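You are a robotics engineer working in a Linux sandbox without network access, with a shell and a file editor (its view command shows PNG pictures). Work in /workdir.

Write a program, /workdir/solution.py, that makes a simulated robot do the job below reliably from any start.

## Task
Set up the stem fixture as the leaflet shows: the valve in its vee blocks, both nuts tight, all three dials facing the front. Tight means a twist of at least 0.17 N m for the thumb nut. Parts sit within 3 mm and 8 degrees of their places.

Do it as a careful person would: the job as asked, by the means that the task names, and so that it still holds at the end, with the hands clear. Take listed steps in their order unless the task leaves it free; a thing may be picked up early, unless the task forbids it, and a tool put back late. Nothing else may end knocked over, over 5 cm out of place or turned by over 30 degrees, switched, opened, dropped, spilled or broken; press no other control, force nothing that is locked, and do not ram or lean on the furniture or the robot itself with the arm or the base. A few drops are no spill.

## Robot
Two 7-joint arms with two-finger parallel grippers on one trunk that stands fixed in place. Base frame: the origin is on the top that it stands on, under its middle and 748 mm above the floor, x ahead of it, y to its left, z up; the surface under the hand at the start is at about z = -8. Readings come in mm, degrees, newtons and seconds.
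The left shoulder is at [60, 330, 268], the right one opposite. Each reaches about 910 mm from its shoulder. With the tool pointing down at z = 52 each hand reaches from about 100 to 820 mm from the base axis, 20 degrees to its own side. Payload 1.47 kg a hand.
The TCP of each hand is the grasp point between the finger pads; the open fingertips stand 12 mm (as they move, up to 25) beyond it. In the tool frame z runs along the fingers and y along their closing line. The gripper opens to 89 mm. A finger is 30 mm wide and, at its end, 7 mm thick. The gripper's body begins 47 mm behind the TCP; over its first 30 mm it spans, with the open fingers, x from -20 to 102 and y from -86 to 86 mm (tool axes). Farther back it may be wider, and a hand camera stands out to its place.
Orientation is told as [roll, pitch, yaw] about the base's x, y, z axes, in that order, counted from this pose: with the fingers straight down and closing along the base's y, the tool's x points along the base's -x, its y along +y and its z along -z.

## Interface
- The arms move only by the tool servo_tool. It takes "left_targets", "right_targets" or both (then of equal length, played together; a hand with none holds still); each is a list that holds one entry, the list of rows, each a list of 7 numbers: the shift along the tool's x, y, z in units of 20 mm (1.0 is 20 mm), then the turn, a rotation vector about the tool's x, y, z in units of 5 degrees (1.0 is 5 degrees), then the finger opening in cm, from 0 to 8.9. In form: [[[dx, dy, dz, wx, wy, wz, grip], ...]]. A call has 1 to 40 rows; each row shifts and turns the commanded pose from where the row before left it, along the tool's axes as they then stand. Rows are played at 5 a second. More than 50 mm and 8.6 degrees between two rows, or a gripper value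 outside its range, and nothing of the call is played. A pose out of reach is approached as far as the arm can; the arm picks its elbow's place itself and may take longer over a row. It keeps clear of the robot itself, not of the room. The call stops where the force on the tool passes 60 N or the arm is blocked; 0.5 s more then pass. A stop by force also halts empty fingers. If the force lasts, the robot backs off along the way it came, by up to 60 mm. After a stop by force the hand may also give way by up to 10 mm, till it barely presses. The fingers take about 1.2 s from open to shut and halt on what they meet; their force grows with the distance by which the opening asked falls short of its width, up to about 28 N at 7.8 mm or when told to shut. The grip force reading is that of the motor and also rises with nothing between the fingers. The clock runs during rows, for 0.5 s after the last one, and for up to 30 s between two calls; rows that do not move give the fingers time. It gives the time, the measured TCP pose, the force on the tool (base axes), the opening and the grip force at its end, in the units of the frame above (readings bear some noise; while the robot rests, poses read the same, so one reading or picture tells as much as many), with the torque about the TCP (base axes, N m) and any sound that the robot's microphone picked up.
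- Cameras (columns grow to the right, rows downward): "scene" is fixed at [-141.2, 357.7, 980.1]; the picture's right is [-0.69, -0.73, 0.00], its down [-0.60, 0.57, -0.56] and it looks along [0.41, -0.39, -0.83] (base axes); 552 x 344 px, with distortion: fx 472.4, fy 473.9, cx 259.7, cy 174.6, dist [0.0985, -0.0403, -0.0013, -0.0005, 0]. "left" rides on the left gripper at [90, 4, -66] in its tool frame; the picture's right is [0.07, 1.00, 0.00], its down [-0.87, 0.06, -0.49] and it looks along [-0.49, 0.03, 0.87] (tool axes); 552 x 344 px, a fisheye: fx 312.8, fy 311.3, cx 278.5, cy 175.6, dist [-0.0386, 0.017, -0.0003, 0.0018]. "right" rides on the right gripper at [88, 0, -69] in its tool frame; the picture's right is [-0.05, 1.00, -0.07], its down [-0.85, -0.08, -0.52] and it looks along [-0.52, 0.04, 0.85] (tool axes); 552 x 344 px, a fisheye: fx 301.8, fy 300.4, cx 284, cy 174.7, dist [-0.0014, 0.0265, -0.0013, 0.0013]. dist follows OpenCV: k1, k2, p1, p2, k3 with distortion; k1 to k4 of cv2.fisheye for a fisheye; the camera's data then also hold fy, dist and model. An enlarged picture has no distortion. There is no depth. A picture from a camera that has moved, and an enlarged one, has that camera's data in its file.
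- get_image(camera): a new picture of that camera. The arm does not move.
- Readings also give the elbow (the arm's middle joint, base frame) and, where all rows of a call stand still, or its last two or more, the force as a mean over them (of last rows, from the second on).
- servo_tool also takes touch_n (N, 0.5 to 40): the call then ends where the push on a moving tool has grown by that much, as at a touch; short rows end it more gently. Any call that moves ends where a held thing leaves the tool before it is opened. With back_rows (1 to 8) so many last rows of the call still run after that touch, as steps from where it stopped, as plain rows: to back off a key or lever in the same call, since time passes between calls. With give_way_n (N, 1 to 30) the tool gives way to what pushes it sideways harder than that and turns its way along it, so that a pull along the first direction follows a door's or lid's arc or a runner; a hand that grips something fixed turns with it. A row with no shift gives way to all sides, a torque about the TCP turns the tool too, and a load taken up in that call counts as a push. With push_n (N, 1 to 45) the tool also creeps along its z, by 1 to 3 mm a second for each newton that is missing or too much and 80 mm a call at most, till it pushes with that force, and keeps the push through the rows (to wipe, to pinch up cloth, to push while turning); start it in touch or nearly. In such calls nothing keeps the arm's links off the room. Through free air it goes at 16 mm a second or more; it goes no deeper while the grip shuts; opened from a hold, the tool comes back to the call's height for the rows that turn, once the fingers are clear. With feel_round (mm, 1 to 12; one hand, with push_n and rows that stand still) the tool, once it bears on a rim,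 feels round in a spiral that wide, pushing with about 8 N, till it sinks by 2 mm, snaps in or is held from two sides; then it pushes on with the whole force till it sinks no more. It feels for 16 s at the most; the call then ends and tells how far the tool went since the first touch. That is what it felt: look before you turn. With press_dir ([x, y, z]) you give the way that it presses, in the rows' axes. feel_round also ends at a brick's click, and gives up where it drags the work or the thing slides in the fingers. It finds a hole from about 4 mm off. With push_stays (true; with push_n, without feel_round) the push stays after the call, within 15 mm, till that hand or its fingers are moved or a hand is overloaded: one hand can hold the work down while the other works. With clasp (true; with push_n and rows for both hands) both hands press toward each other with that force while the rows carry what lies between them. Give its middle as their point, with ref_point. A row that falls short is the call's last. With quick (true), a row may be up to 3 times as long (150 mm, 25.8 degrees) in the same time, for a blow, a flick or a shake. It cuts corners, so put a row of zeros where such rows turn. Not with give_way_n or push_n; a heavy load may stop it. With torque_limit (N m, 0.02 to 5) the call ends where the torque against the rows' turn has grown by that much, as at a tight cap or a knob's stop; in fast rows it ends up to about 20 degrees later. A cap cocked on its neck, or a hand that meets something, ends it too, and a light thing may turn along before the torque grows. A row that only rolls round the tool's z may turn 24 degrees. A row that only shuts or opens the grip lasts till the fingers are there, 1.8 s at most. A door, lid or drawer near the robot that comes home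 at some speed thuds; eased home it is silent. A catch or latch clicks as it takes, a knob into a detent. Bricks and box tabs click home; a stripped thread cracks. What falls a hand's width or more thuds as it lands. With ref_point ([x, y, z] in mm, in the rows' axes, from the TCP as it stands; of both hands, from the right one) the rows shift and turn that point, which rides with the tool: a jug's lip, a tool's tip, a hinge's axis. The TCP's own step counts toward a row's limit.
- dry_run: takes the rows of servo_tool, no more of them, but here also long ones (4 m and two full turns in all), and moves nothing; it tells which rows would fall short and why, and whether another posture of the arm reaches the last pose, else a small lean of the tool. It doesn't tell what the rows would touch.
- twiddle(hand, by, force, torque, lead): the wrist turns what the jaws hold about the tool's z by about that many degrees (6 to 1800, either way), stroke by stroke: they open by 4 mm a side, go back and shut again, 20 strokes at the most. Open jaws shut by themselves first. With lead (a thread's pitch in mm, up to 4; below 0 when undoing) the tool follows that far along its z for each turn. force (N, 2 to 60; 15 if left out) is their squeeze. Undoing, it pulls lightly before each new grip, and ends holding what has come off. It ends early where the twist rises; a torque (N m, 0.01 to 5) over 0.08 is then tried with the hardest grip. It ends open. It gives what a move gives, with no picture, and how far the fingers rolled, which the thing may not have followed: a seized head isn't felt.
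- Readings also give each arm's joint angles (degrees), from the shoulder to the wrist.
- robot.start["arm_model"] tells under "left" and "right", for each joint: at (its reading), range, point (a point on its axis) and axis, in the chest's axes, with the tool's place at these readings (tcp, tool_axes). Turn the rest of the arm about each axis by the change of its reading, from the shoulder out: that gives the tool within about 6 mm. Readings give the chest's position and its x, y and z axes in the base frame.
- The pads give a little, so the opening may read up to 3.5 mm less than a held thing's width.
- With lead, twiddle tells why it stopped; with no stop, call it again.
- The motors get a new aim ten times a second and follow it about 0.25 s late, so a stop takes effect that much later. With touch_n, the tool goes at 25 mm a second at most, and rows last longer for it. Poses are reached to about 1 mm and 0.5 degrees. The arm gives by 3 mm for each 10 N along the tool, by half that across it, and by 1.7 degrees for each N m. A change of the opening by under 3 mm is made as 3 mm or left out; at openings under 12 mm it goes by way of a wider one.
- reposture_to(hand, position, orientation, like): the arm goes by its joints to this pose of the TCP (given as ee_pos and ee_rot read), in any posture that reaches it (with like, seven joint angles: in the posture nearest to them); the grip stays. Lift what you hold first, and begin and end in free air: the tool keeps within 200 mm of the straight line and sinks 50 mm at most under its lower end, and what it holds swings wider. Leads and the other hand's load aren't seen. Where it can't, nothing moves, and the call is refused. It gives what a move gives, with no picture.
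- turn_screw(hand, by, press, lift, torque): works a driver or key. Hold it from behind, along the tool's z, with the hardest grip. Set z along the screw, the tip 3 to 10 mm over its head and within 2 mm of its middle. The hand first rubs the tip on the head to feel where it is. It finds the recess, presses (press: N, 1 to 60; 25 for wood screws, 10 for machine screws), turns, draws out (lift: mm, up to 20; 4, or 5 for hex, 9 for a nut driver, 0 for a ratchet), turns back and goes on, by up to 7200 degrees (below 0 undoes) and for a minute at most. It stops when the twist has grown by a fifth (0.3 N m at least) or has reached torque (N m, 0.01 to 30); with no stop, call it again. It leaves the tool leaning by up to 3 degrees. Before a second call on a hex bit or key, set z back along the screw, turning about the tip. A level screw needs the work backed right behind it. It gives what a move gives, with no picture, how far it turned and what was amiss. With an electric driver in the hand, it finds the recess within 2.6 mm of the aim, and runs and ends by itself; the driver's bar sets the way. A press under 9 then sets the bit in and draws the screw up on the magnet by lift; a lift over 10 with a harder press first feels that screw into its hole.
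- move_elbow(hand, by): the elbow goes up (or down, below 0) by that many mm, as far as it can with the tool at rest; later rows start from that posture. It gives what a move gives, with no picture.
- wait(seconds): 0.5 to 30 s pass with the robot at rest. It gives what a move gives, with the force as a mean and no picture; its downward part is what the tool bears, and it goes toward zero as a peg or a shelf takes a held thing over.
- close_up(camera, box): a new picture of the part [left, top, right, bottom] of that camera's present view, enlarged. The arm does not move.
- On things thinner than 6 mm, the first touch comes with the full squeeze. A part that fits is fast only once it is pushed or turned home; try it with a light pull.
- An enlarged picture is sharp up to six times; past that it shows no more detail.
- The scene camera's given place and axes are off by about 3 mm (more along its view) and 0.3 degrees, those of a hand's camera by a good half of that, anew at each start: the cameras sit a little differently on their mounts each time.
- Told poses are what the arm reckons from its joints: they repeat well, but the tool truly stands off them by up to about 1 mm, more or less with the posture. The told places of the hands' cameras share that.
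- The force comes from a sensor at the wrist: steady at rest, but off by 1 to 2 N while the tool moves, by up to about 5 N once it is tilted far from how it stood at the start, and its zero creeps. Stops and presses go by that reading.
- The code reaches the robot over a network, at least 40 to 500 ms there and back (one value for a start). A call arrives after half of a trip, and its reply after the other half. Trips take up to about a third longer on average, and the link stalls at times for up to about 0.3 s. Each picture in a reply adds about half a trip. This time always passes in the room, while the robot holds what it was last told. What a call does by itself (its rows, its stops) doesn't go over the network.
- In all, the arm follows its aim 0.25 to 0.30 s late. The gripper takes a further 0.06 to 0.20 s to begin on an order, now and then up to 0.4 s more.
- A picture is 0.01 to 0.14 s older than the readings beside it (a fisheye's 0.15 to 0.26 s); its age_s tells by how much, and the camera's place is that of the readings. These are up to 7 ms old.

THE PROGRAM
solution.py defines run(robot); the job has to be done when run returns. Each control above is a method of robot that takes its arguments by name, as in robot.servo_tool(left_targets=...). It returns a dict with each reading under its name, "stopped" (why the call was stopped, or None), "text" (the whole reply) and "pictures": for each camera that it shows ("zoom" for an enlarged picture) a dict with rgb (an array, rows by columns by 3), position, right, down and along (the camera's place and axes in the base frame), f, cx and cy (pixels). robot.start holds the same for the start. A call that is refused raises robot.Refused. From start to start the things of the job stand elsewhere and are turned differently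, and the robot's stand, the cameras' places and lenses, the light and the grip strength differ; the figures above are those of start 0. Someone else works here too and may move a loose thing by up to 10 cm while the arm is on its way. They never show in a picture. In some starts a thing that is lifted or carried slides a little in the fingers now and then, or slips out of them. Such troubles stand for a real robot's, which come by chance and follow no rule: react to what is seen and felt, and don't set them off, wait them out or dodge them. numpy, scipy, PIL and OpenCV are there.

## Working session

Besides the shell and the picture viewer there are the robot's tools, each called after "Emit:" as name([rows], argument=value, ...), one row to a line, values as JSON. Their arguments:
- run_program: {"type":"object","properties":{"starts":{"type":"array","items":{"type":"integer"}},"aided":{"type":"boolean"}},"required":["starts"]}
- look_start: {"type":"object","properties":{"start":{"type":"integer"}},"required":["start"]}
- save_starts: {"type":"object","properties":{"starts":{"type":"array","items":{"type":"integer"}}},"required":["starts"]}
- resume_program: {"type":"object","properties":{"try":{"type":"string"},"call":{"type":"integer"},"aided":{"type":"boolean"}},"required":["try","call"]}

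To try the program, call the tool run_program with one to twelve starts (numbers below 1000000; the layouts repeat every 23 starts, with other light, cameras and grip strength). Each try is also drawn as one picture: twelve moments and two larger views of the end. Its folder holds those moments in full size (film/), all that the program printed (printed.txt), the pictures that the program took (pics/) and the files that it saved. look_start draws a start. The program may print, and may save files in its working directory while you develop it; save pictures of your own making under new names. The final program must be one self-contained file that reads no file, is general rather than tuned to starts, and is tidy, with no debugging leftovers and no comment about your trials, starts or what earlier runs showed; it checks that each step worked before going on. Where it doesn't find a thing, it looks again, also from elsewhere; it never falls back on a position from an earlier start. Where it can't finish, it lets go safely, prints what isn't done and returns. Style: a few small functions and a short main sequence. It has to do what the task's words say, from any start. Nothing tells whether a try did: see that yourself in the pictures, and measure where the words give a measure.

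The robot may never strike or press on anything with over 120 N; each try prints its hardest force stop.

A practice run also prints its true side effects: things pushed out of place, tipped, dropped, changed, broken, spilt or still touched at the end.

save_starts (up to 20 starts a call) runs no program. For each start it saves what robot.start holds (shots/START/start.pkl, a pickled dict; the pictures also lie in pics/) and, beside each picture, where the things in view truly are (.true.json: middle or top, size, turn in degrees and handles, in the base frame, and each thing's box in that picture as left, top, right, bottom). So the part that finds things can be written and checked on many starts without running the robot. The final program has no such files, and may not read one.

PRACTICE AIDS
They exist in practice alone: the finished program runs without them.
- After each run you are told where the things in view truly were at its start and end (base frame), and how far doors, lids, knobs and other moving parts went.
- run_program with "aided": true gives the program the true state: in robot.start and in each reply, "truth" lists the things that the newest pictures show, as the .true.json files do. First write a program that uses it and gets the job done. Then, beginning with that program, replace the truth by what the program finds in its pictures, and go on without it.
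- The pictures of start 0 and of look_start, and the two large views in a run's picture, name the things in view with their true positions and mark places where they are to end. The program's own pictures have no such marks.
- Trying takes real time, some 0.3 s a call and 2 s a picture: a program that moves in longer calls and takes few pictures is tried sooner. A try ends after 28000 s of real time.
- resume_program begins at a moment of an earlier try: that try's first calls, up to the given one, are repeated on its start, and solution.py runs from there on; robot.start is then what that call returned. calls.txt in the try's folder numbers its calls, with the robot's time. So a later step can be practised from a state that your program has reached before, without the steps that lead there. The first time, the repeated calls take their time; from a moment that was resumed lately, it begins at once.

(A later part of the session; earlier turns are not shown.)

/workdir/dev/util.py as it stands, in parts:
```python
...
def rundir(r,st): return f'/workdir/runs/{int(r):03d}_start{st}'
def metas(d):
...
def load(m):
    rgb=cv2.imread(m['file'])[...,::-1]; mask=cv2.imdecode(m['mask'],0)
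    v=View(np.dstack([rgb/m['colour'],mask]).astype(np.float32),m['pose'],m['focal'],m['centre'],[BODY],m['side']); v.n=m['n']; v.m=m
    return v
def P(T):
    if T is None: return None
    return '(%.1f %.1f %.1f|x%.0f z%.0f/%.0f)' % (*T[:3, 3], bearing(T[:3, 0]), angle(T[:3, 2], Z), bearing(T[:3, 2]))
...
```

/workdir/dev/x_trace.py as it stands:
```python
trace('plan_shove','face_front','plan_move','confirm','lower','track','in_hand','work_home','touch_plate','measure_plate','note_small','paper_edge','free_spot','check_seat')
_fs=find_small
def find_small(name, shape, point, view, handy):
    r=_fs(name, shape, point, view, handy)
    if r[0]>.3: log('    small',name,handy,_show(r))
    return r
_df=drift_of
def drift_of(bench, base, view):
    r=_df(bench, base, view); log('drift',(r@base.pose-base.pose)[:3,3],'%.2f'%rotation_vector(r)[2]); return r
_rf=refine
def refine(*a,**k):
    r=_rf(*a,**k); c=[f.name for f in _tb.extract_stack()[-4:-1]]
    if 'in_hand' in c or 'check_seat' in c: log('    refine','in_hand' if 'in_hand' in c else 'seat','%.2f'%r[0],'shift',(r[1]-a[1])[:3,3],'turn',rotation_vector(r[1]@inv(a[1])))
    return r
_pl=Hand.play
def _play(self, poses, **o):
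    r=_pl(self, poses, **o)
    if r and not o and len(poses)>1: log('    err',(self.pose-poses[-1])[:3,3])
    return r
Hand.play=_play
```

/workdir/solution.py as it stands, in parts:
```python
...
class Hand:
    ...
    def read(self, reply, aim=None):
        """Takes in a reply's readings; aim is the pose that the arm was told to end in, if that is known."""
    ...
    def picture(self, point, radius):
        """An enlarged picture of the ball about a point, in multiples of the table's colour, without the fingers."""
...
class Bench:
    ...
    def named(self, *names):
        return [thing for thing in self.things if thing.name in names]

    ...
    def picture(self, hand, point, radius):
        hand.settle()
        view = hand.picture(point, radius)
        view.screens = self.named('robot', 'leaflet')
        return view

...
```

View /workdir/pics/v.png

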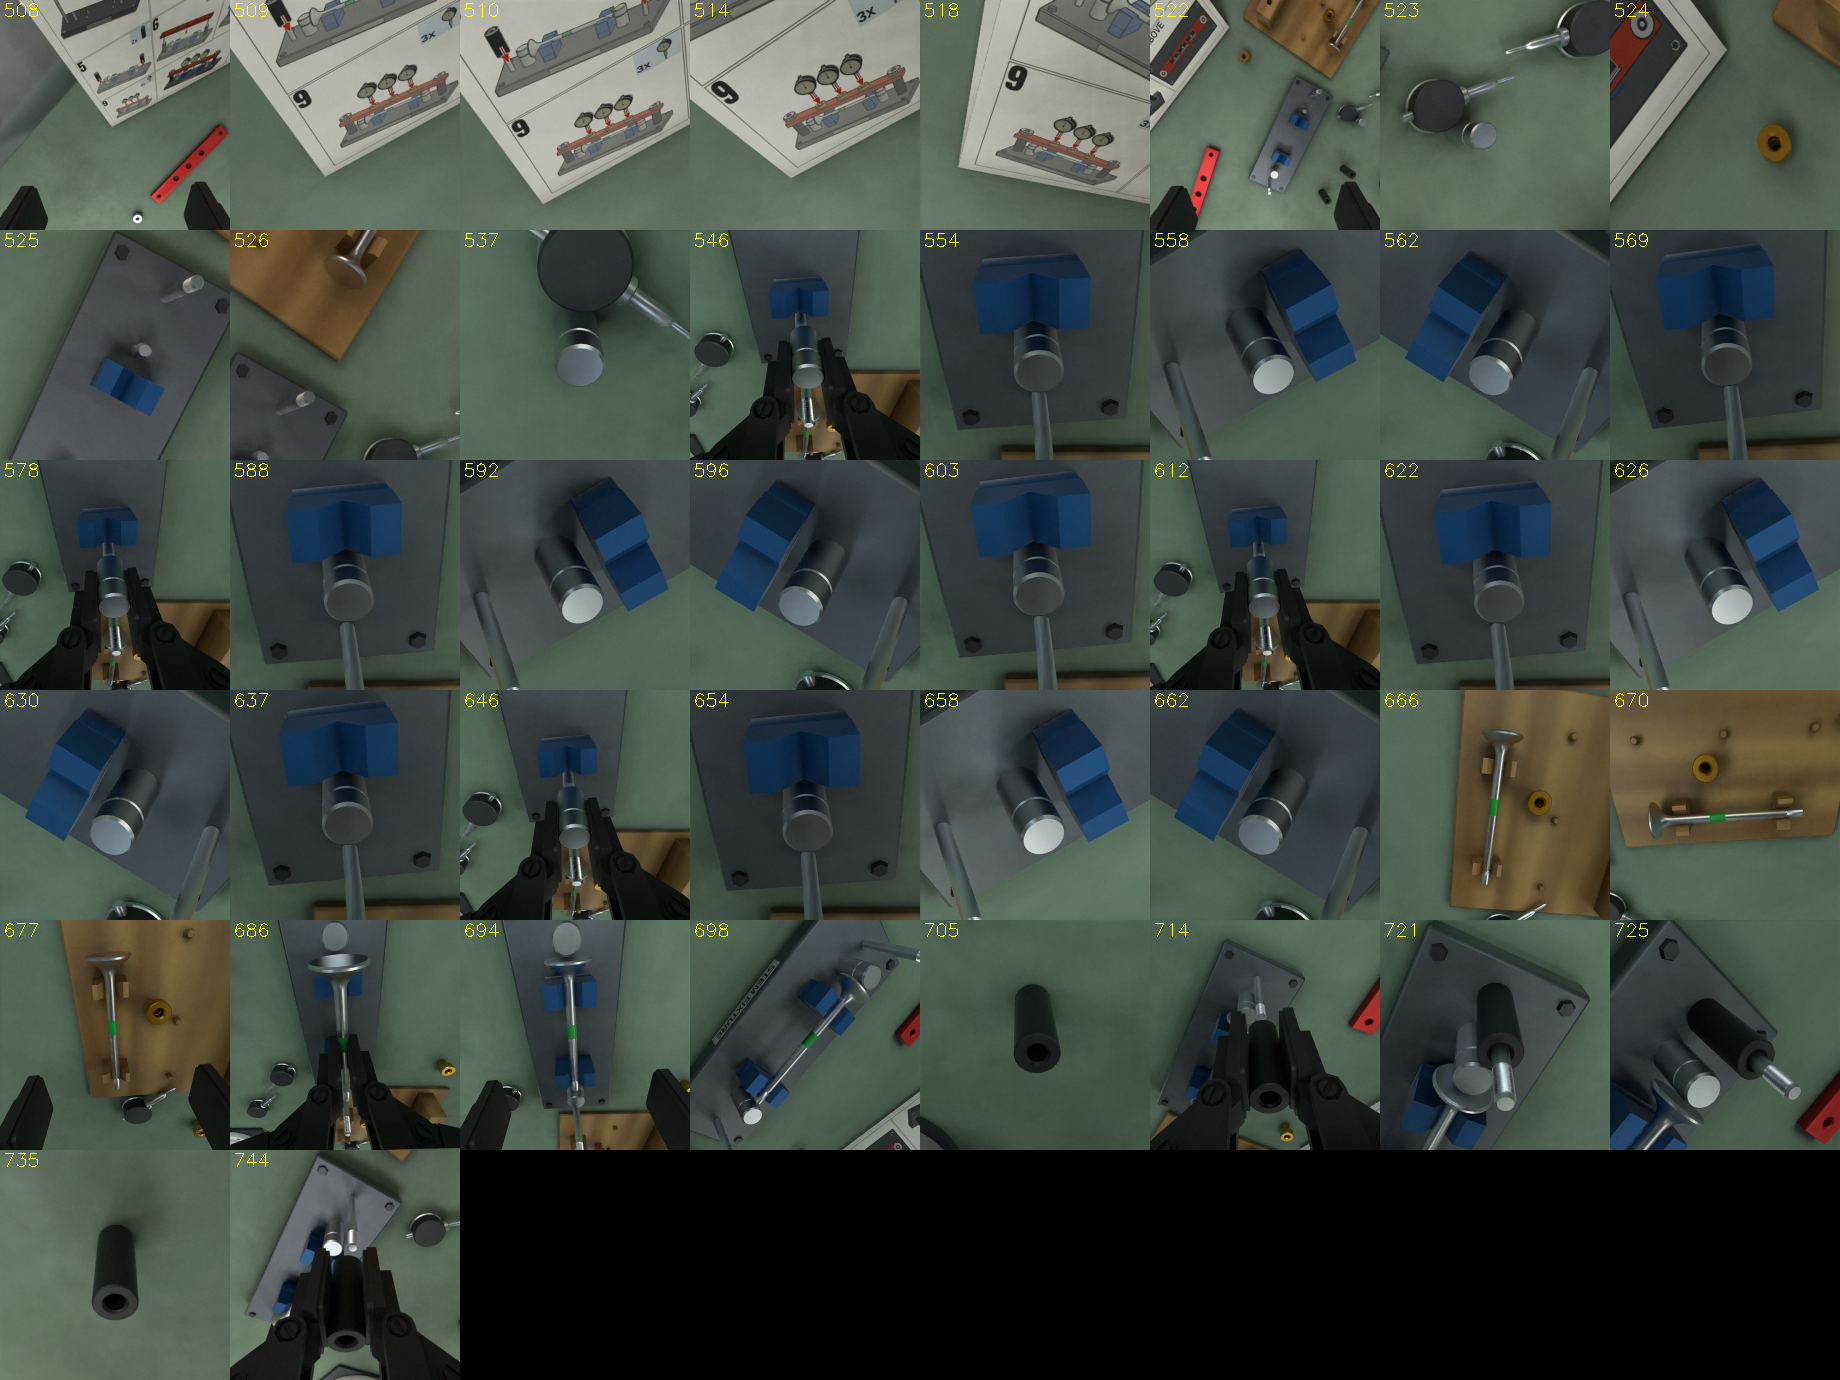

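```bash
cd /workdir && cat src/g_survey.py | sed -n '1,/^def note_small/p' && (cat dev/x_trace.py; echo "_LIM['time']=440") > dev/x_short.py && python3 build.py dev/x_short.py
```

```text
# ---------------------------------------------------------------- getting to know the bench

SURE, GOOD, LIKELY, DOUBTFUL = .62, .5, .42, .3


def find_plate(bench):
    """Looks down with both hands, from farther forward if need be; gives the pictures that show the plate."""
    shape, relief = shape_of('plate', 1.02), Relief(bench.things, 200)
    for ahead, lean in ((380, 16), (480, 24), (320, 5)):
        views = []
        for hand in sorted(bench.hands, key=lambda h: h.outward * h.pose[1, 3]):
            lookout = shift(ahead, 210 * hand.outward, 420) @ turn(90 * hand.outward * Z) @ DOWN @ turn(lean * Y)
            with suppress(Mishap):
                bench.travel(hand, lookout, relief)
        for hand in bench.hands:
            views.append(bench.picture(hand, apply(hand.pose, [-60, 0, 400]), 400))
        score, pose = find_large(shape, [p for view in views for p in tone_spots(shape, view, bench.floor)], views)
        if score > .3:
            bench.things.append(Thing('plate', shape, pose, True))
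            return views
    raise Mishap('the plate is not to be seen')


def find_leaflet(bench, views):
    """Notes the leaflet beside the plate, and the wall behind it, as things to keep clear of."""
    frames = np.vstack([bench.plate.pose @ side @ turn(-24 * Z) @ spins(65, 48.75) for side in spins(2)])
    length, pose = paper_edge(frames, views)
    if length < 120:
        raise Mishap('the leaflet is not to be seen')
    leaflet = Thing('large leaflet', shape_of('leaflet', max(1.3, 2.4 - length / 400)), pose, True)
    bench.things += [leaflet, Thing('wall', shape_of('wall', 1.), pose, True)]
    bench.share_room()
    for x in (-200, 200):
        with suppress(Mishap):
            views = views + [bench.look(apply(pose, [x, 0, 0]), 240, 480, unit(Z - .4 * pose[:3, 1]))]
    length, leaflet.pose = paper_edge(frames, views)
    leaflet.name, leaflet.shape = 'leaflet', shape_of('leaflet', max(length, 800 - length) / 400)
    bench.named('wall')[0].pose = leaflet.pose
    bench.share_room()


def pictures_round_plate(bench, hand):
    """Pictures from low over the plate, with the hand turned another way for each."""
    relief, views = bench.relief(), []
    for x, roll in ((-80, 90), (80, 90), (0, 0), (0, -90)):
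        spot = apply(bench.plate.pose, [x, 0, PLATE_TOP])
        heading = bearing(spot - hand.shoulder) - roll * hand.outward + 180
        with suppress(Mishap):
            bench.make_room(hand)
            if bench.travel(hand, shift(*spot + 115 * Z) @ turn(heading * Z) @ DOWN, relief):
                views.append(bench.picture(hand, spot + 25 * hand.pose[:3, 0], 115))
    return views


def fit_plate(pose, scale, views, hands, reaches):
    """Fits the plate's pose and size and each camera's error together; gives (match, pose, scale, errors)."""
    shape, sides = shape_of('plate', scale), [hand.side for hand in hands]

    def pose_in(x, view):
        error, offset = np.split(x[5:].reshape(2, 9)[sides.index(view.side)], [6])
        placed = shift(*offset) @ pose @ nudge([*x[:3], 0, 0, x[3]]) @ grown(x[4])
        return view.pose @ inv(nudge(error)) @ inv(view.pose) @ placed

    x = adjust(shape, pose_in, [6, 6, 6, 2, .03] + 2 * [1.5, 1.5, 2, .15, .15, .15, .7, .7, .01], views, reaches)
    score = np.mean([match(shape, pose_in(x, view), [view]) for view in views])
    return score, pose @ nudge([*x[:3], 0, 0, x[3]]), round(scale * (1 + x[4]), 3), x[5:].reshape(2, 9)


def measure_plate(bench):
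    """Settles which side is the plate's front, the size of the kit, the table's height and the cameras' errors."""
    views = [view for hand in bench.hands for view in pictures_round_plate(bench, hand)]
    if not views:
        raise Mishap('the plate is out of reach')
    coarse = [view.halved() for view in views]
    _, pose, scale, _ = best_of(fit_plate(bench.plate.pose, scale, coarse, bench.hands, (8, 6, 4, 3, 2, 2))
                                for scale in (.98, 1.02, 1.06))
    _, pose, bench.scale, errors = best_of(fit_plate(pose @ spin, scale, views, bench.hands, (8, 6, 4, 3, 2, 2))
                                           for spin in spins(2))
    bench.plate.pose, bench.plate.shape, bench.floor = pose, shape_of('plate', bench.scale), pose[2, 3]
    for hand, error in zip(bench.hands, errors):
        hand.mount_error = nudge(error)


def touch_plate(bench, hand):
    """How much higher than thought a hand feels the plate, or None."""
    spots = bench.plate.pose @ np.array([shift(x, y, PLATE_TOP * bench.scale) for x, y, _ in
                                         box([0, -20, 20, -60, 60, -90, 90], [0, -32, 32], [0])])
    poses = np.vstack([spot @ spins(4) @ DOWN @ shift(0, 0, -fingertip(0)) for spot in spots])
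    relief, gap = bench.relief(), None
    pose = poses[(relief.crowding(shift(0, 0, 5) @ poses, hand.skin(0, 0)) + hand.strain(poses)).argmin()]
    bench.make_room(hand)
    if bench.travel(hand, shift(0, 0, 100) @ pose, relief):
        hand.grip(0)
        if hand.move(shift(0, 0, 7) @ pose, touch_n=6) and not hand.rise(-14, 1, touch_n=3):
            hand.settle()
            gap = hand.pose[2, 3] - pose[2, 3]
        hand.rise(100)
    return gap


def settle_heights(bench):
    """Shifts the cameras' places and all known things to agree with the height at which the plate is felt."""
    gaps = []
    for hand in sorted(bench.hands, key=lambda h: h.parked):
        with suppress(Mishap):
            if (gap := touch_plate(bench, hand)) is not None:
                gaps.append(gap)
                hand.mount_error = inv(hand.mount) @ shift(0, 0, -gap) @ hand.mount @ hand.mount_error
    lift = np.mean(gaps or [0])
    bench.floor += lift
    for thing in bench.named(*SUPPORTS, *COUNTS):
        thing.pose = shift(0, 0, lift) @ thing.pose


def level_at(bench, point):
    """The spot on the table, tray or plate that lies under a point."""
    tops = [apply(thing.pose, thing.shape.solids[0])[:, 2].max() for thing in bench.named(*SUPPORTS)
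            if (abs(apply(inv(thing.pose), point)[:2]) < thing.shape.solids[0].max(0)[:2]).all()]
    return np.r_[point[:2], max(tops, default=bench.floor)]


def find_tray(bench, views):
    shape = shape_of('tray', bench.scale)
    points = [point for view in views for point in tone_spots(shape, view, bench.floor)]
    for point in points + list(apply(bench.plate.pose, box([320, -320], [20], [0]))):
        with suppress(Mishap):
            view = bench.look(point, 240, 450)
            score, pose = find_large(shape, tone_spots(shape, view, bench.floor), [view], spreads=ON_LEVEL)
            if score > .35:
                bench.things.append(Thing('tray', shape, pose, True))
                return


def note_long(bench, hand, view):
    """Adds the bridge and the valve to the known things, if they are new and the view shows them."""
    for name, turns, slack in (('bridge', spins(45, 180), 105), ('valve', spins(60) @ ON_SIDE, 20)):
        shape = shape_of(name, bench.scale)
        for point in tone_spots(shape, view, bench.floor):
            if bench.lacks(name) and in_open(view, [point])[0] and view.shows(np.array([point]))[0]:
                score, pose = find_large(shape, [level_at(bench, point)], [view], turns, slack, freedom(name, turns[0]))
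                if score > .25:
                    close = bench.picture(hand, pose[:3, 3], shape.radius + 30)
                    score, pose = best_of(track(shape, start, [close], freedom(name, pose), 25)
                                          for start in look_alikes(name, pose))
                if score > LIKELY and score - bench.doubt(name, pose) > LIKELY - .08:
                    bench.things.append(Thing(name, shape, pose))


def credit(name, pose):
    """How much a match counts: dials and end stops mirror the table, but a pillar passes for an upturned stop."""
    if name == 'end stop':
        return np.interp(pose[2, 2], (-1, 0, 1), (.85, 1.25, 1.1))
    return 1.25 if name == 'dial' else 1


def note_small(bench, view, point, least):
2089 lines
```

Emit:
run_program(starts=[1006], aided=true)

```text
start 1006: the program ran to its end; ended at 442 s after 263 calls; force stops 0; side effects: sf pillar1 is still touched; picture: runs/043_start1006/film.png
truly, at the start (base frame, mm): vee block middle [238.0, 187.0, 11.0], turned -43.0 degrees; end stop middle [155.0, 435.0, 14.0], turned -36.0 degrees; spacer pillar middle [166.0, 125.0, 20.0], turned 48.0 degrees; vee block middle [330.0, 213.0, 11.0], turned -92.0 degrees; end stop middle [195.0, -64.0, 14.0], turned -85.0 degrees; spacer pillar middle [153.0, 45.0, 20.0], turned -1.0 degrees; gauge bridge middle [437.0, 273.0, 0.0], turned -82.0 degrees; setting valve middle [330.0, -214.0, 23.0], turned -112.0 degrees; gauge bush middle [370.0, -200.0, 12.0], turned 97.0 degrees; dial gauge middle [173.0, -155.0, 4.0], turned -45.0 degrees; gauge bush middle [480.0, -52.0, 4.0], turned 45.0 degrees; dial gauge middle [366.0, -333.0, 5.0], turned -49.0 degrees; gauge bush middle [443.0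, -396.0, 4.0], turned -16.0 degrees; dial gauge middle [214.0, -83.0, 4.0], turned 141.0 degrees; thumb nut middle [269.0, 437.0, 2.0], turned -78.0 degrees; thumb nut middle [411.0, 459.0, 2.0], turned -59.0 degrees
truly, at the end (base frame, mm): vee block middle [317.0, 5.0, 30.0], turned -85.0 degrees; end stop middle [319.0, -20.0, 32.0], turned -165.0 degrees; spacer pillar middle [166.0, 125.0, 20.0], turned 48.0 degrees; vee block middle [310.0, 91.0, 30.0], turned -85.0 degrees; end stop middle [307.0, 127.0, 32.0], turned -36.0 degrees; spacer pillar middle [306.0, 153.0, 134.0], turned 18.0 degrees; gauge bridge middle [437.0, 273.0, 0.0], turned -82.0 degrees; setting valve middle [313.0, 54.0, 42.0], turned -84.0 degrees; gauge bush middle [370.0, -200.0, 12.0], turned 97.0 degrees; dial gauge middle [173.0, -155.0, 4.0], turned -45.0 degrees; gauge bush middle [480.0, -52.0, 4.0], turned 45.0 degrees; dial gauge middle [366.0, -333.0, 5.0], turned -49.0 degrees; gauge bush middle [443.0, -396.0, 4.0], turned -16.0 degrees; dial gauge middle [214.0, -83.0, 4.0], turned 141.0 degrees; thumb nut middle [269.0, 437.0, 2.0], turned -78.0 degrees; thumb nut middle [411.0, 459.0, 2.0], turned -59.0 degrees
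CUT time
cpu 33 wall 387 pics 53 MB 197
```

```bash
cd /workdir && cp /tmp/solution_042.py solution.py; cat runs/042_start1006/pics/017_zoom.json | head -c 600; echo; cat > dev/clean.py <<'E'
exec(open('/workdir/dev/util.py').read())
import json
def shots(d):
    fs=sorted(glob.glob(d+'/pics/*_zoom.png'),key=lambda s:int(os.path.basename(s).split('_')[0]))
    calls=[int(l.split()[0]) for l in open(d+'/calls.txt') if 'close_up' in l]
    return dict(zip(calls,fs))
def view_of(b,side,f):
    h=b.hands[side=='right']; s=json.load(open(f[:-3]+'json')); s['rgb']=cv2.imread(f)[...,::-1]
    h.robot.close_up=lambda **k: dict(pictures=dict(zoom=s))
    v=h.picture(np.array([300.,0,0]),100); v.screens=b.named('robot','leaflet'); return v
E
cat > /tmp/b.py <<'E'
exec(open('/workdir/dev/clean.py').read())
ms=metas(rundir(43,1006)); S=shots(rundir(42,1006)); cs=list(S)
for m,c in zip(ms[:14],cs):
    print(m['call'],m['side'],m['pose'][:3,3],m['colour'],'|',c,json.load(open(S[c][:-3]+'json'))['position'])
m=ms[20]; print(m['floor'],m['scale'],[(n,P(T)) for n,T,f in m['things'] if n in('plate','leaflet','tray')])
m=ms[2]; print([(n,P(T)) for n,T,f in m['things'] if n in('plate','large leaflet','tray')])
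E
python3 /tmp/b.py; sed -n '/^def paper_edge/,/^def best_of/p' src/d_find.py; grep -E "touch_plate|paper_edge" runs/043_start1006/log.txt | cut -c1-160
```

```text
{"position": [377.5, 147.4, 507.3], "right": [-0.9987, 0.005, 0.0499], "down": [0.0208, 0.9469, 0.321], "along": [-0.0456, 0.3217, -0.9457], "f": 298.1, "cx": 307.8, "cy": 332.3, "age_s": 0.174}
14 left [377.8 148.4 507.3] [ 94. 110.  92.] | 14 [377.5, 147.4, 507.3]
16 right [ 379.2 -145.3  505. ] [ 81.  100.5  85. ] | 16 [379.3, -145.4, 504.9]
22 right [356.4 261.6 433. ] [ 81.  100.5  85. ] | 22 [356.4, 262.7, 432.0]
26 right [ 366.8 -138.7  433.7] [ 81.  100.5  85. ] | 26 [364.5, -138.2, 431.8]
32 left [251.3 -81.2 188.2] [ 94. 110.  92.] | 32 [250.3, -71.3, 186.7]
36 left [253.   62.5 188.6] [ 94. 110.  92.] | 36 [253.7, 71.8, 187.0]
40 left [368.6 -17.8 187.9] [ 94. 110.  92.] | 40 [368.3, -6.7, 187.0]
44 left [378.1 101.3 187.8] [ 94. 110.  92.] | 44 [376.3, 112.1, 186.0]
51 right [254.8  22.3 187.5] [ 81.  100.5  85. ] | 51 [252.5, 31.8, 185.0]
55 right [231.7 166.6 186.7] [ 81.  100.5  85. ] | 55 [232.1, 176.3, 185.0]
59 right [360.7 117.2 185.6] [ 81.  100.5  85. ] | 59 [358.5, 128.3, 184.4]
63 right [384.7  -1.5 185.5] [ 81.  100.5  85. ] | 63 [385.4, 10.1, 184.7]
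67 right [ 361.35 -137.07  442.33] [ 81.  100.5  85. ] | 67 [360.5, -134.8, 445.6]
71 right [310.33  48.18 471.33] [ 81.  100.5  85. ] | 71 [313.4, 50.6, 473.2]
-6.385325884062236 1.008 [('plate', '(313.5 48.4 -6.4|x-86 z0/20)'), ('leaflet', '(539.1 64.6 -12.1|x-88 z0/20)'), ('tray', '(405.7 -216.3 -6.4|x-91 z0/-164)')]
[('plate', '(313.6 45.9 -12.1|x94 z0/20)'), ('large leaflet', '(539.2 65.6 -12.1|x-89 z0/20)')]
def paper_edge(frames, views):
    """The length and pose of the foot of a leaning sheet, where the table most clearly gives way to paper.

    It is looked for along the x and ahead on the y of each frame.
    """
    xs, ys, found = np.arange(-420., 421, 4), np.arange(130., 331, 4), []
    maps = [np.dstack([tone_likeness(view.image, ['paper', 'table']), view.image[..., 3]]) for view in views]

    def tones(plane, rows):
        points = apply(plane, box(xs, rows, [0])).reshape(len(xs), -1, 3)
        return np.moveaxis([sample(m, view.project(points)) for m, view in zip(maps, views)], 3, 0)

    for frame in frames:
        paper, table, seen = tones(frame, ys)
        votes = (paper[..., 3:] * table[..., 1:-2] * table[..., :-3]).sum(0) / seen[..., 3:].sum(0).clip(1)
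        strength, ends, row = best_run(votes - .25)
        found.append((strength, frame @ shift(xs[ends].mean(), ys[row + 2], 0)))
    _, line = best_of(found)
    paper, table, seen = tones(line @ LEANING, np.arange(8, 90, 8))
    _, ends, _ = best_run(((paper - table).sum(0) / seen.sum(0).clip(1)).mean(1, keepdims=True) - .05)
    return np.ptp(xs[ends]) + 2, line @ shift(xs[ends].mean() + 2, 0, 0)


def best_of(found):
[16 t21 c4] paper_edge [<(130, 4, 4)> [v0 v1]] -> [450.00 (539.2 65.6 -12.1|x-89 z0/20)] cpu 0.6
[26 t42 c5] paper_edge [<(130, 4, 4)> [v0 v1 v2 v3]] -> [454.00 (539.1 64.6 -12.1|x-88 z0/20)] cpu 0.7
[114 t185 c22] touch_plate [ left] -> 0.97 cpu 0.1
[123 t209 c22] touch_plate [ right] -> 1.17 cpu 0.1
```

```bash
cd /workdir && cmp solution.py /tmp/solution_042.py && wc -l src/*.py && cat src/g_survey.py
```

```text
  203 src/a_geom.py
  131 src/b_kit.py
  135 src/c_vision.py
  228 src/d_find.py
  278 src/e_arm.py
  134 src/f_bench.py
  232 src/g_survey.py
  164 src/h_plan.py
  275 src/i_carry.py
  190 src/j_job.py
 1970 total
# ---------------------------------------------------------------- getting to know the bench

SURE, GOOD, LIKELY, DOUBTFUL = .62, .5, .42, .3


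def find_plate(bench):
    """Looks down with both hands, from farther forward if need be; gives the pictures that show the plate."""
    shape, relief = shape_of('plate', 1.02), Relief(bench.things, 200)
    for ahead, lean in ((380, 16), (480, 24), (320, 5)):
        views = []
        for hand in sorted(bench.hands, key=lambda h: h.outward * h.pose[1, 3]):
            lookout = shift(ahead, 210 * hand.outward, 420) @ turn(90 * hand.outward * Z) @ DOWN @ turn(lean * Y)
            with suppress(Mishap):
                bench.travel(hand, lookout, relief)
        for hand in bench.hands:
            views.append(bench.picture(hand, apply(hand.pose, [-60, 0, 400]), 400))
        score, pose = find_large(shape, [p for view in views for p in tone_spots(shape, view, bench.floor)], views)
        if score > .3:
            bench.things.append(Thing('plate', shape, pose, True))
            return views
    raise Mishap('the plate is not to be seen')


def find_leaflet(bench, views):
    """Notes the leaflet beside the plate, and the wall behind it, as things to keep clear of."""
    frames = np.vstack([bench.plate.pose @ side @ turn(-24 * Z) @ spins(65, 48.75) for side in spins(2)])
    length, pose = paper_edge(frames, views)
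    if length < 120:
        raise Mishap('the leaflet is not to be seen')
    leaflet = Thing('large leaflet', shape_of('leaflet', max(1.3, 2.4 - length / 400)), pose, True)
    bench.things += [leaflet, Thing('wall', shape_of('wall', 1.), pose, True)]
    bench.share_room()
    for x in (-200, 200):
        with suppress(Mishap):
            views = views + [bench.look(apply(pose, [x, 0, 0]), 240, 480, unit(Z - .4 * pose[:3, 1]))]
    length, leaflet.pose = paper_edge(frames, views)
    leaflet.name, leaflet.shape = 'leaflet', shape_of('leaflet', max(length, 800 - length) / 400)
    bench.named('wall')[0].pose = leaflet.pose
    bench.share_room()


def pictures_round_plate(bench, hand):
    """Pictures from low over the plate, with the hand turned another way for each."""
    relief, views = bench.relief(), []
    for x, roll in ((-80, 90), (80, 90), (0, 0), (0, -90)):
        spot = apply(bench.plate.pose, [x, 0, PLATE_TOP])
        heading = bearing(spot - hand.shoulder) - roll * hand.outward + 180
        with suppress(Mishap):
            bench.make_room(hand)
            if bench.travel(hand, shift(*spot + 115 * Z) @ turn(heading * Z) @ DOWN, relief):
                views.append(bench.picture(hand, spot + 25 * hand.pose[:3, 0], 115))
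    return views


def fit_plate(pose, scale, views, hands, reaches):
    """Fits the plate's pose and size and each camera's error together; gives (match, pose, scale, errors)."""
    shape, sides = shape_of('plate', scale), [hand.side for hand in hands]

    def pose_in(x, view):
        error, offset = np.split(x[5:].reshape(2, 9)[sides.index(view.side)], [6])
        placed = shift(*offset) @ pose @ nudge([*x[:3], 0, 0, x[3]]) @ grown(x[4])
        return view.pose @ inv(nudge(error)) @ inv(view.pose) @ placed

    x = adjust(shape, pose_in, [6, 6, 6, 2, .03] + 2 * [1.5, 1.5, 2, .15, .15, .15, .7, .7, .01], views, reaches)
    score = np.mean([match(shape, pose_in(x, view), [view]) for view in views])
    return score, pose @ nudge([*x[:3], 0, 0, x[3]]), round(scale * (1 + x[4]), 3), x[5:].reshape(2, 9)


def measure_plate(bench):
    """Settles which side is the plate's front, the size of the kit, the table's height and the cameras' errors."""
    views = [view for hand in bench.hands for view in pictures_round_plate(bench, hand)]
    if not views:
        raise Mishap('the plate is out of reach')
    coarse = [view.halved() for view in views]
    _, pose, scale, _ = best_of(fit_plate(bench.plate.pose, scale, coarse, bench.hands, (8, 6, 4, 3, 2, 2))
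                                for scale in (.98, 1.02, 1.06))
    _, pose, bench.scale, errors = best_of(fit_plate(pose @ spin, scale, views, bench.hands, (8, 6, 4, 3, 2, 2))
                                           for spin in spins(2))
    bench.plate.pose, bench.plate.shape, bench.floor = pose, shape_of('plate', bench.scale), pose[2, 3]
    for hand, error in zip(bench.hands, errors):
        hand.mount_error = nudge(error)


def touch_plate(bench, hand):
    """How much higher than thought a hand feels the plate, or None."""
    spots = bench.plate.pose @ np.array([shift(x, y, PLATE_TOP * bench.scale) for x, y, _ in
                                         box([0, -20, 20, -60, 60, -90, 90], [0, -32, 32], [0])])
    poses = np.vstack([spot @ spins(4) @ DOWN @ shift(0, 0, -fingertip(0)) for spot in spots])
    relief, gap = bench.relief(), None
    pose = poses[(relief.crowding(shift(0, 0, 5) @ poses, hand.skin(0, 0)) + hand.strain(poses)).argmin()]
    bench.make_room(hand)
    if bench.travel(hand, shift(0, 0, 100) @ pose, relief):
        hand.grip(0)
        if hand.move(shift(0, 0, 7) @ pose, touch_n=6) and not hand.rise(-14, 1, touch_n=3):
            hand.settle()
            gap = hand.pose[2, 3] - pose[2, 3]
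        hand.rise(100)
    return gap


def settle_heights(bench):
    """Shifts the cameras' places and all known things to agree with the height at which the plate is felt."""
    gaps = []
    for hand in sorted(bench.hands, key=lambda h: h.parked):
        with suppress(Mishap):
            if (gap := touch_plate(bench, hand)) is not None:
                gaps.append(gap)
                hand.mount_error = inv(hand.mount) @ shift(0, 0, -gap) @ hand.mount @ hand.mount_error
    lift = np.mean(gaps or [0])
    bench.floor += lift
    for thing in bench.named(*SUPPORTS, *COUNTS):
        thing.pose = shift(0, 0, lift) @ thing.pose


def level_at(bench, point):
    """The spot on the table, tray or plate that lies under a point."""
    tops = [apply(thing.pose, thing.shape.solids[0])[:, 2].max() for thing in bench.named(*SUPPORTS)
            if (abs(apply(inv(thing.pose), point)[:2]) < thing.shape.solids[0].max(0)[:2]).all()]
    return np.r_[point[:2], max(tops, default=bench.floor)]


def find_tray(bench, views):
    shape = shape_of('tray', bench.scale)
    points = [point for view in views for point in tone_spots(shape, view, bench.floor)]
    for point in points + list(apply(bench.plate.pose, box([320, -320], [20], [0]))):
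        with suppress(Mishap):
            view = bench.look(point, 240, 450)
            score, pose = find_large(shape, tone_spots(shape, view, bench.floor), [view], spreads=ON_LEVEL)
            if score > .35:
                bench.things.append(Thing('tray', shape, pose, True))
                return


def note_long(bench, hand, view):
    """Adds the bridge and the valve to the known things, if they are new and the view shows them."""
    for name, turns, slack in (('bridge', spins(45, 180), 105), ('valve', spins(60) @ ON_SIDE, 20)):
        shape = shape_of(name, bench.scale)
        for point in tone_spots(shape, view, bench.floor):
            if bench.lacks(name) and in_open(view, [point])[0] and view.shows(np.array([point]))[0]:
                score, pose = find_large(shape, [level_at(bench, point)], [view], turns, slack, freedom(name, turns[0]))
                if score > .25:
                    close = bench.picture(hand, pose[:3, 3], shape.radius + 30)
                    score, pose = best_of(track(shape, start, [close], freedom(name, pose), 25)
                                          for start in look_alikes(name, pose))
                if score > LIKELY and score - bench.doubt(name, pose) > LIKELY - .08:
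                    bench.things.append(Thing(name, shape, pose))


def credit(name, pose):
    """How much a match counts: dials and end stops mirror the table, but a pillar passes for an upturned stop."""
    if name == 'end stop':
        return np.interp(pose[2, 2], (-1, 0, 1), (.85, 1.25, 1.1))
    return 1.25 if name == 'dial' else 1


def note_small(bench, view, point, least):
    """Adds the small part that a view shows at a point, if it matches well enough; gives the match.

    Among like matches, a usual way to lie is preferred.
    """
    found, view = [(0, 0, None, None)], view.without(bench.things, 1)
    for handy, name in product((True, False), SMALL):
        if best_of(found)[0] < SURE or (handy and name != 'dial'):
            score, pose = find_small(name, shape_of(name, bench.scale), level_at(bench, point), view, handy)
            if score:
                score = score * credit(name, pose) - bench.doubt(name, pose)
                found.append((score - .07 * (not handy), score, pose, name))
    _, score, pose, name = best_of(found)
    if score > least:
        shape, sight = shape_of(name, bench.scale), pose[:3, 3] - view.eye
        gap = apply(pose, shape.corners)[:, 2].min() - level_at(bench, pose[:3, 3])[2]
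        bench.things.append(Thing(name, shape, shift(*-gap * sight / sight[2]) @ pose))
    return score


def inspect(bench, point, tried):
    """Looks at the bench about a point, enlarges all that is not known, and goes up to what stays doubtful."""
    hand = bench.aim(point, 430)
    view, doubtful = bench.picture(hand, point, 240), []
    note_long(bench, hand, view)
    for _ in range(16):
        spots = [spot for spot in busy_spots(view.without(bench.things, 3), bench.floor)
                 if in_work_area(bench, spot, 100) and all(norm(spot - old) > 14 for old in tried)]
        if not spots:
            break
        tried.append(spots[0])
        if DOUBTFUL < note_small(bench, bench.picture(hand, spots[0], 72), spots[0], GOOD) <= GOOD:
            doubtful.append(spots[0])
    for spot in doubtful:
        with suppress(Mishap):
            note_small(bench, bench.look(spot, 72, 250), spot, LIKELY)
    return view


def in_work_area(bench, points, margin):
    return (abs(apply(inv(bench.plate.pose), points)[..., :2]) < [520 + margin, 260 + margin]).all(-1) & (points[..., 0] > 0)


def search(bench, names, near):
    """Looks over the bench, beginning near a point, till all things of these names are known."""
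    for margin in (0, 100):
        spots = box(range(20, 1000, 40), range(-900, 901, 40), [bench.floor])
        spots = spots[in_work_area(bench, spots, margin)]
        for thing in bench.named('robot', 'leaflet', 'wall'):
            spots = spots[thing.shape.outside(apply(inv(thing.pose), spots + 20 * Z)) > 0]
        point, tried = near, []
        while len(spots) and any(map(bench.lacks, names)):
            with suppress(Mishap):
                view = inspect(bench, point, tried)
                spots = spots[~(view.shows(spots) & in_open(view, spots))]
            spots = spots[norm(spots - point, axis=1) > 70]
            if len(spots):
                worth = (norm(spots - spots[:, None], axis=2) < 190) @ np.exp(-norm(spots - point, axis=1) / 500)
                point = spots[worth.argmax()]


def find_again(bench, name):
    """Looks for what has just been lost, and from new places for a part of that name if none is at hand.

    A missing part may have been taken for another, so finds in excess of the kit are then given up.
    """
    while bench.lost:
        part = bench.lost.pop()
        search(bench, [part.name], level_at(bench, part.middle))
    if not bench.loose(name):
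        extras = bench.extras()
        for part in extras:
            bench.forget(part, false=True)
        near = (extras + [bench.plate])[0].middle + bench.random.uniform(-120, 120, 3)
        search(bench, [name], level_at(bench, near))
```

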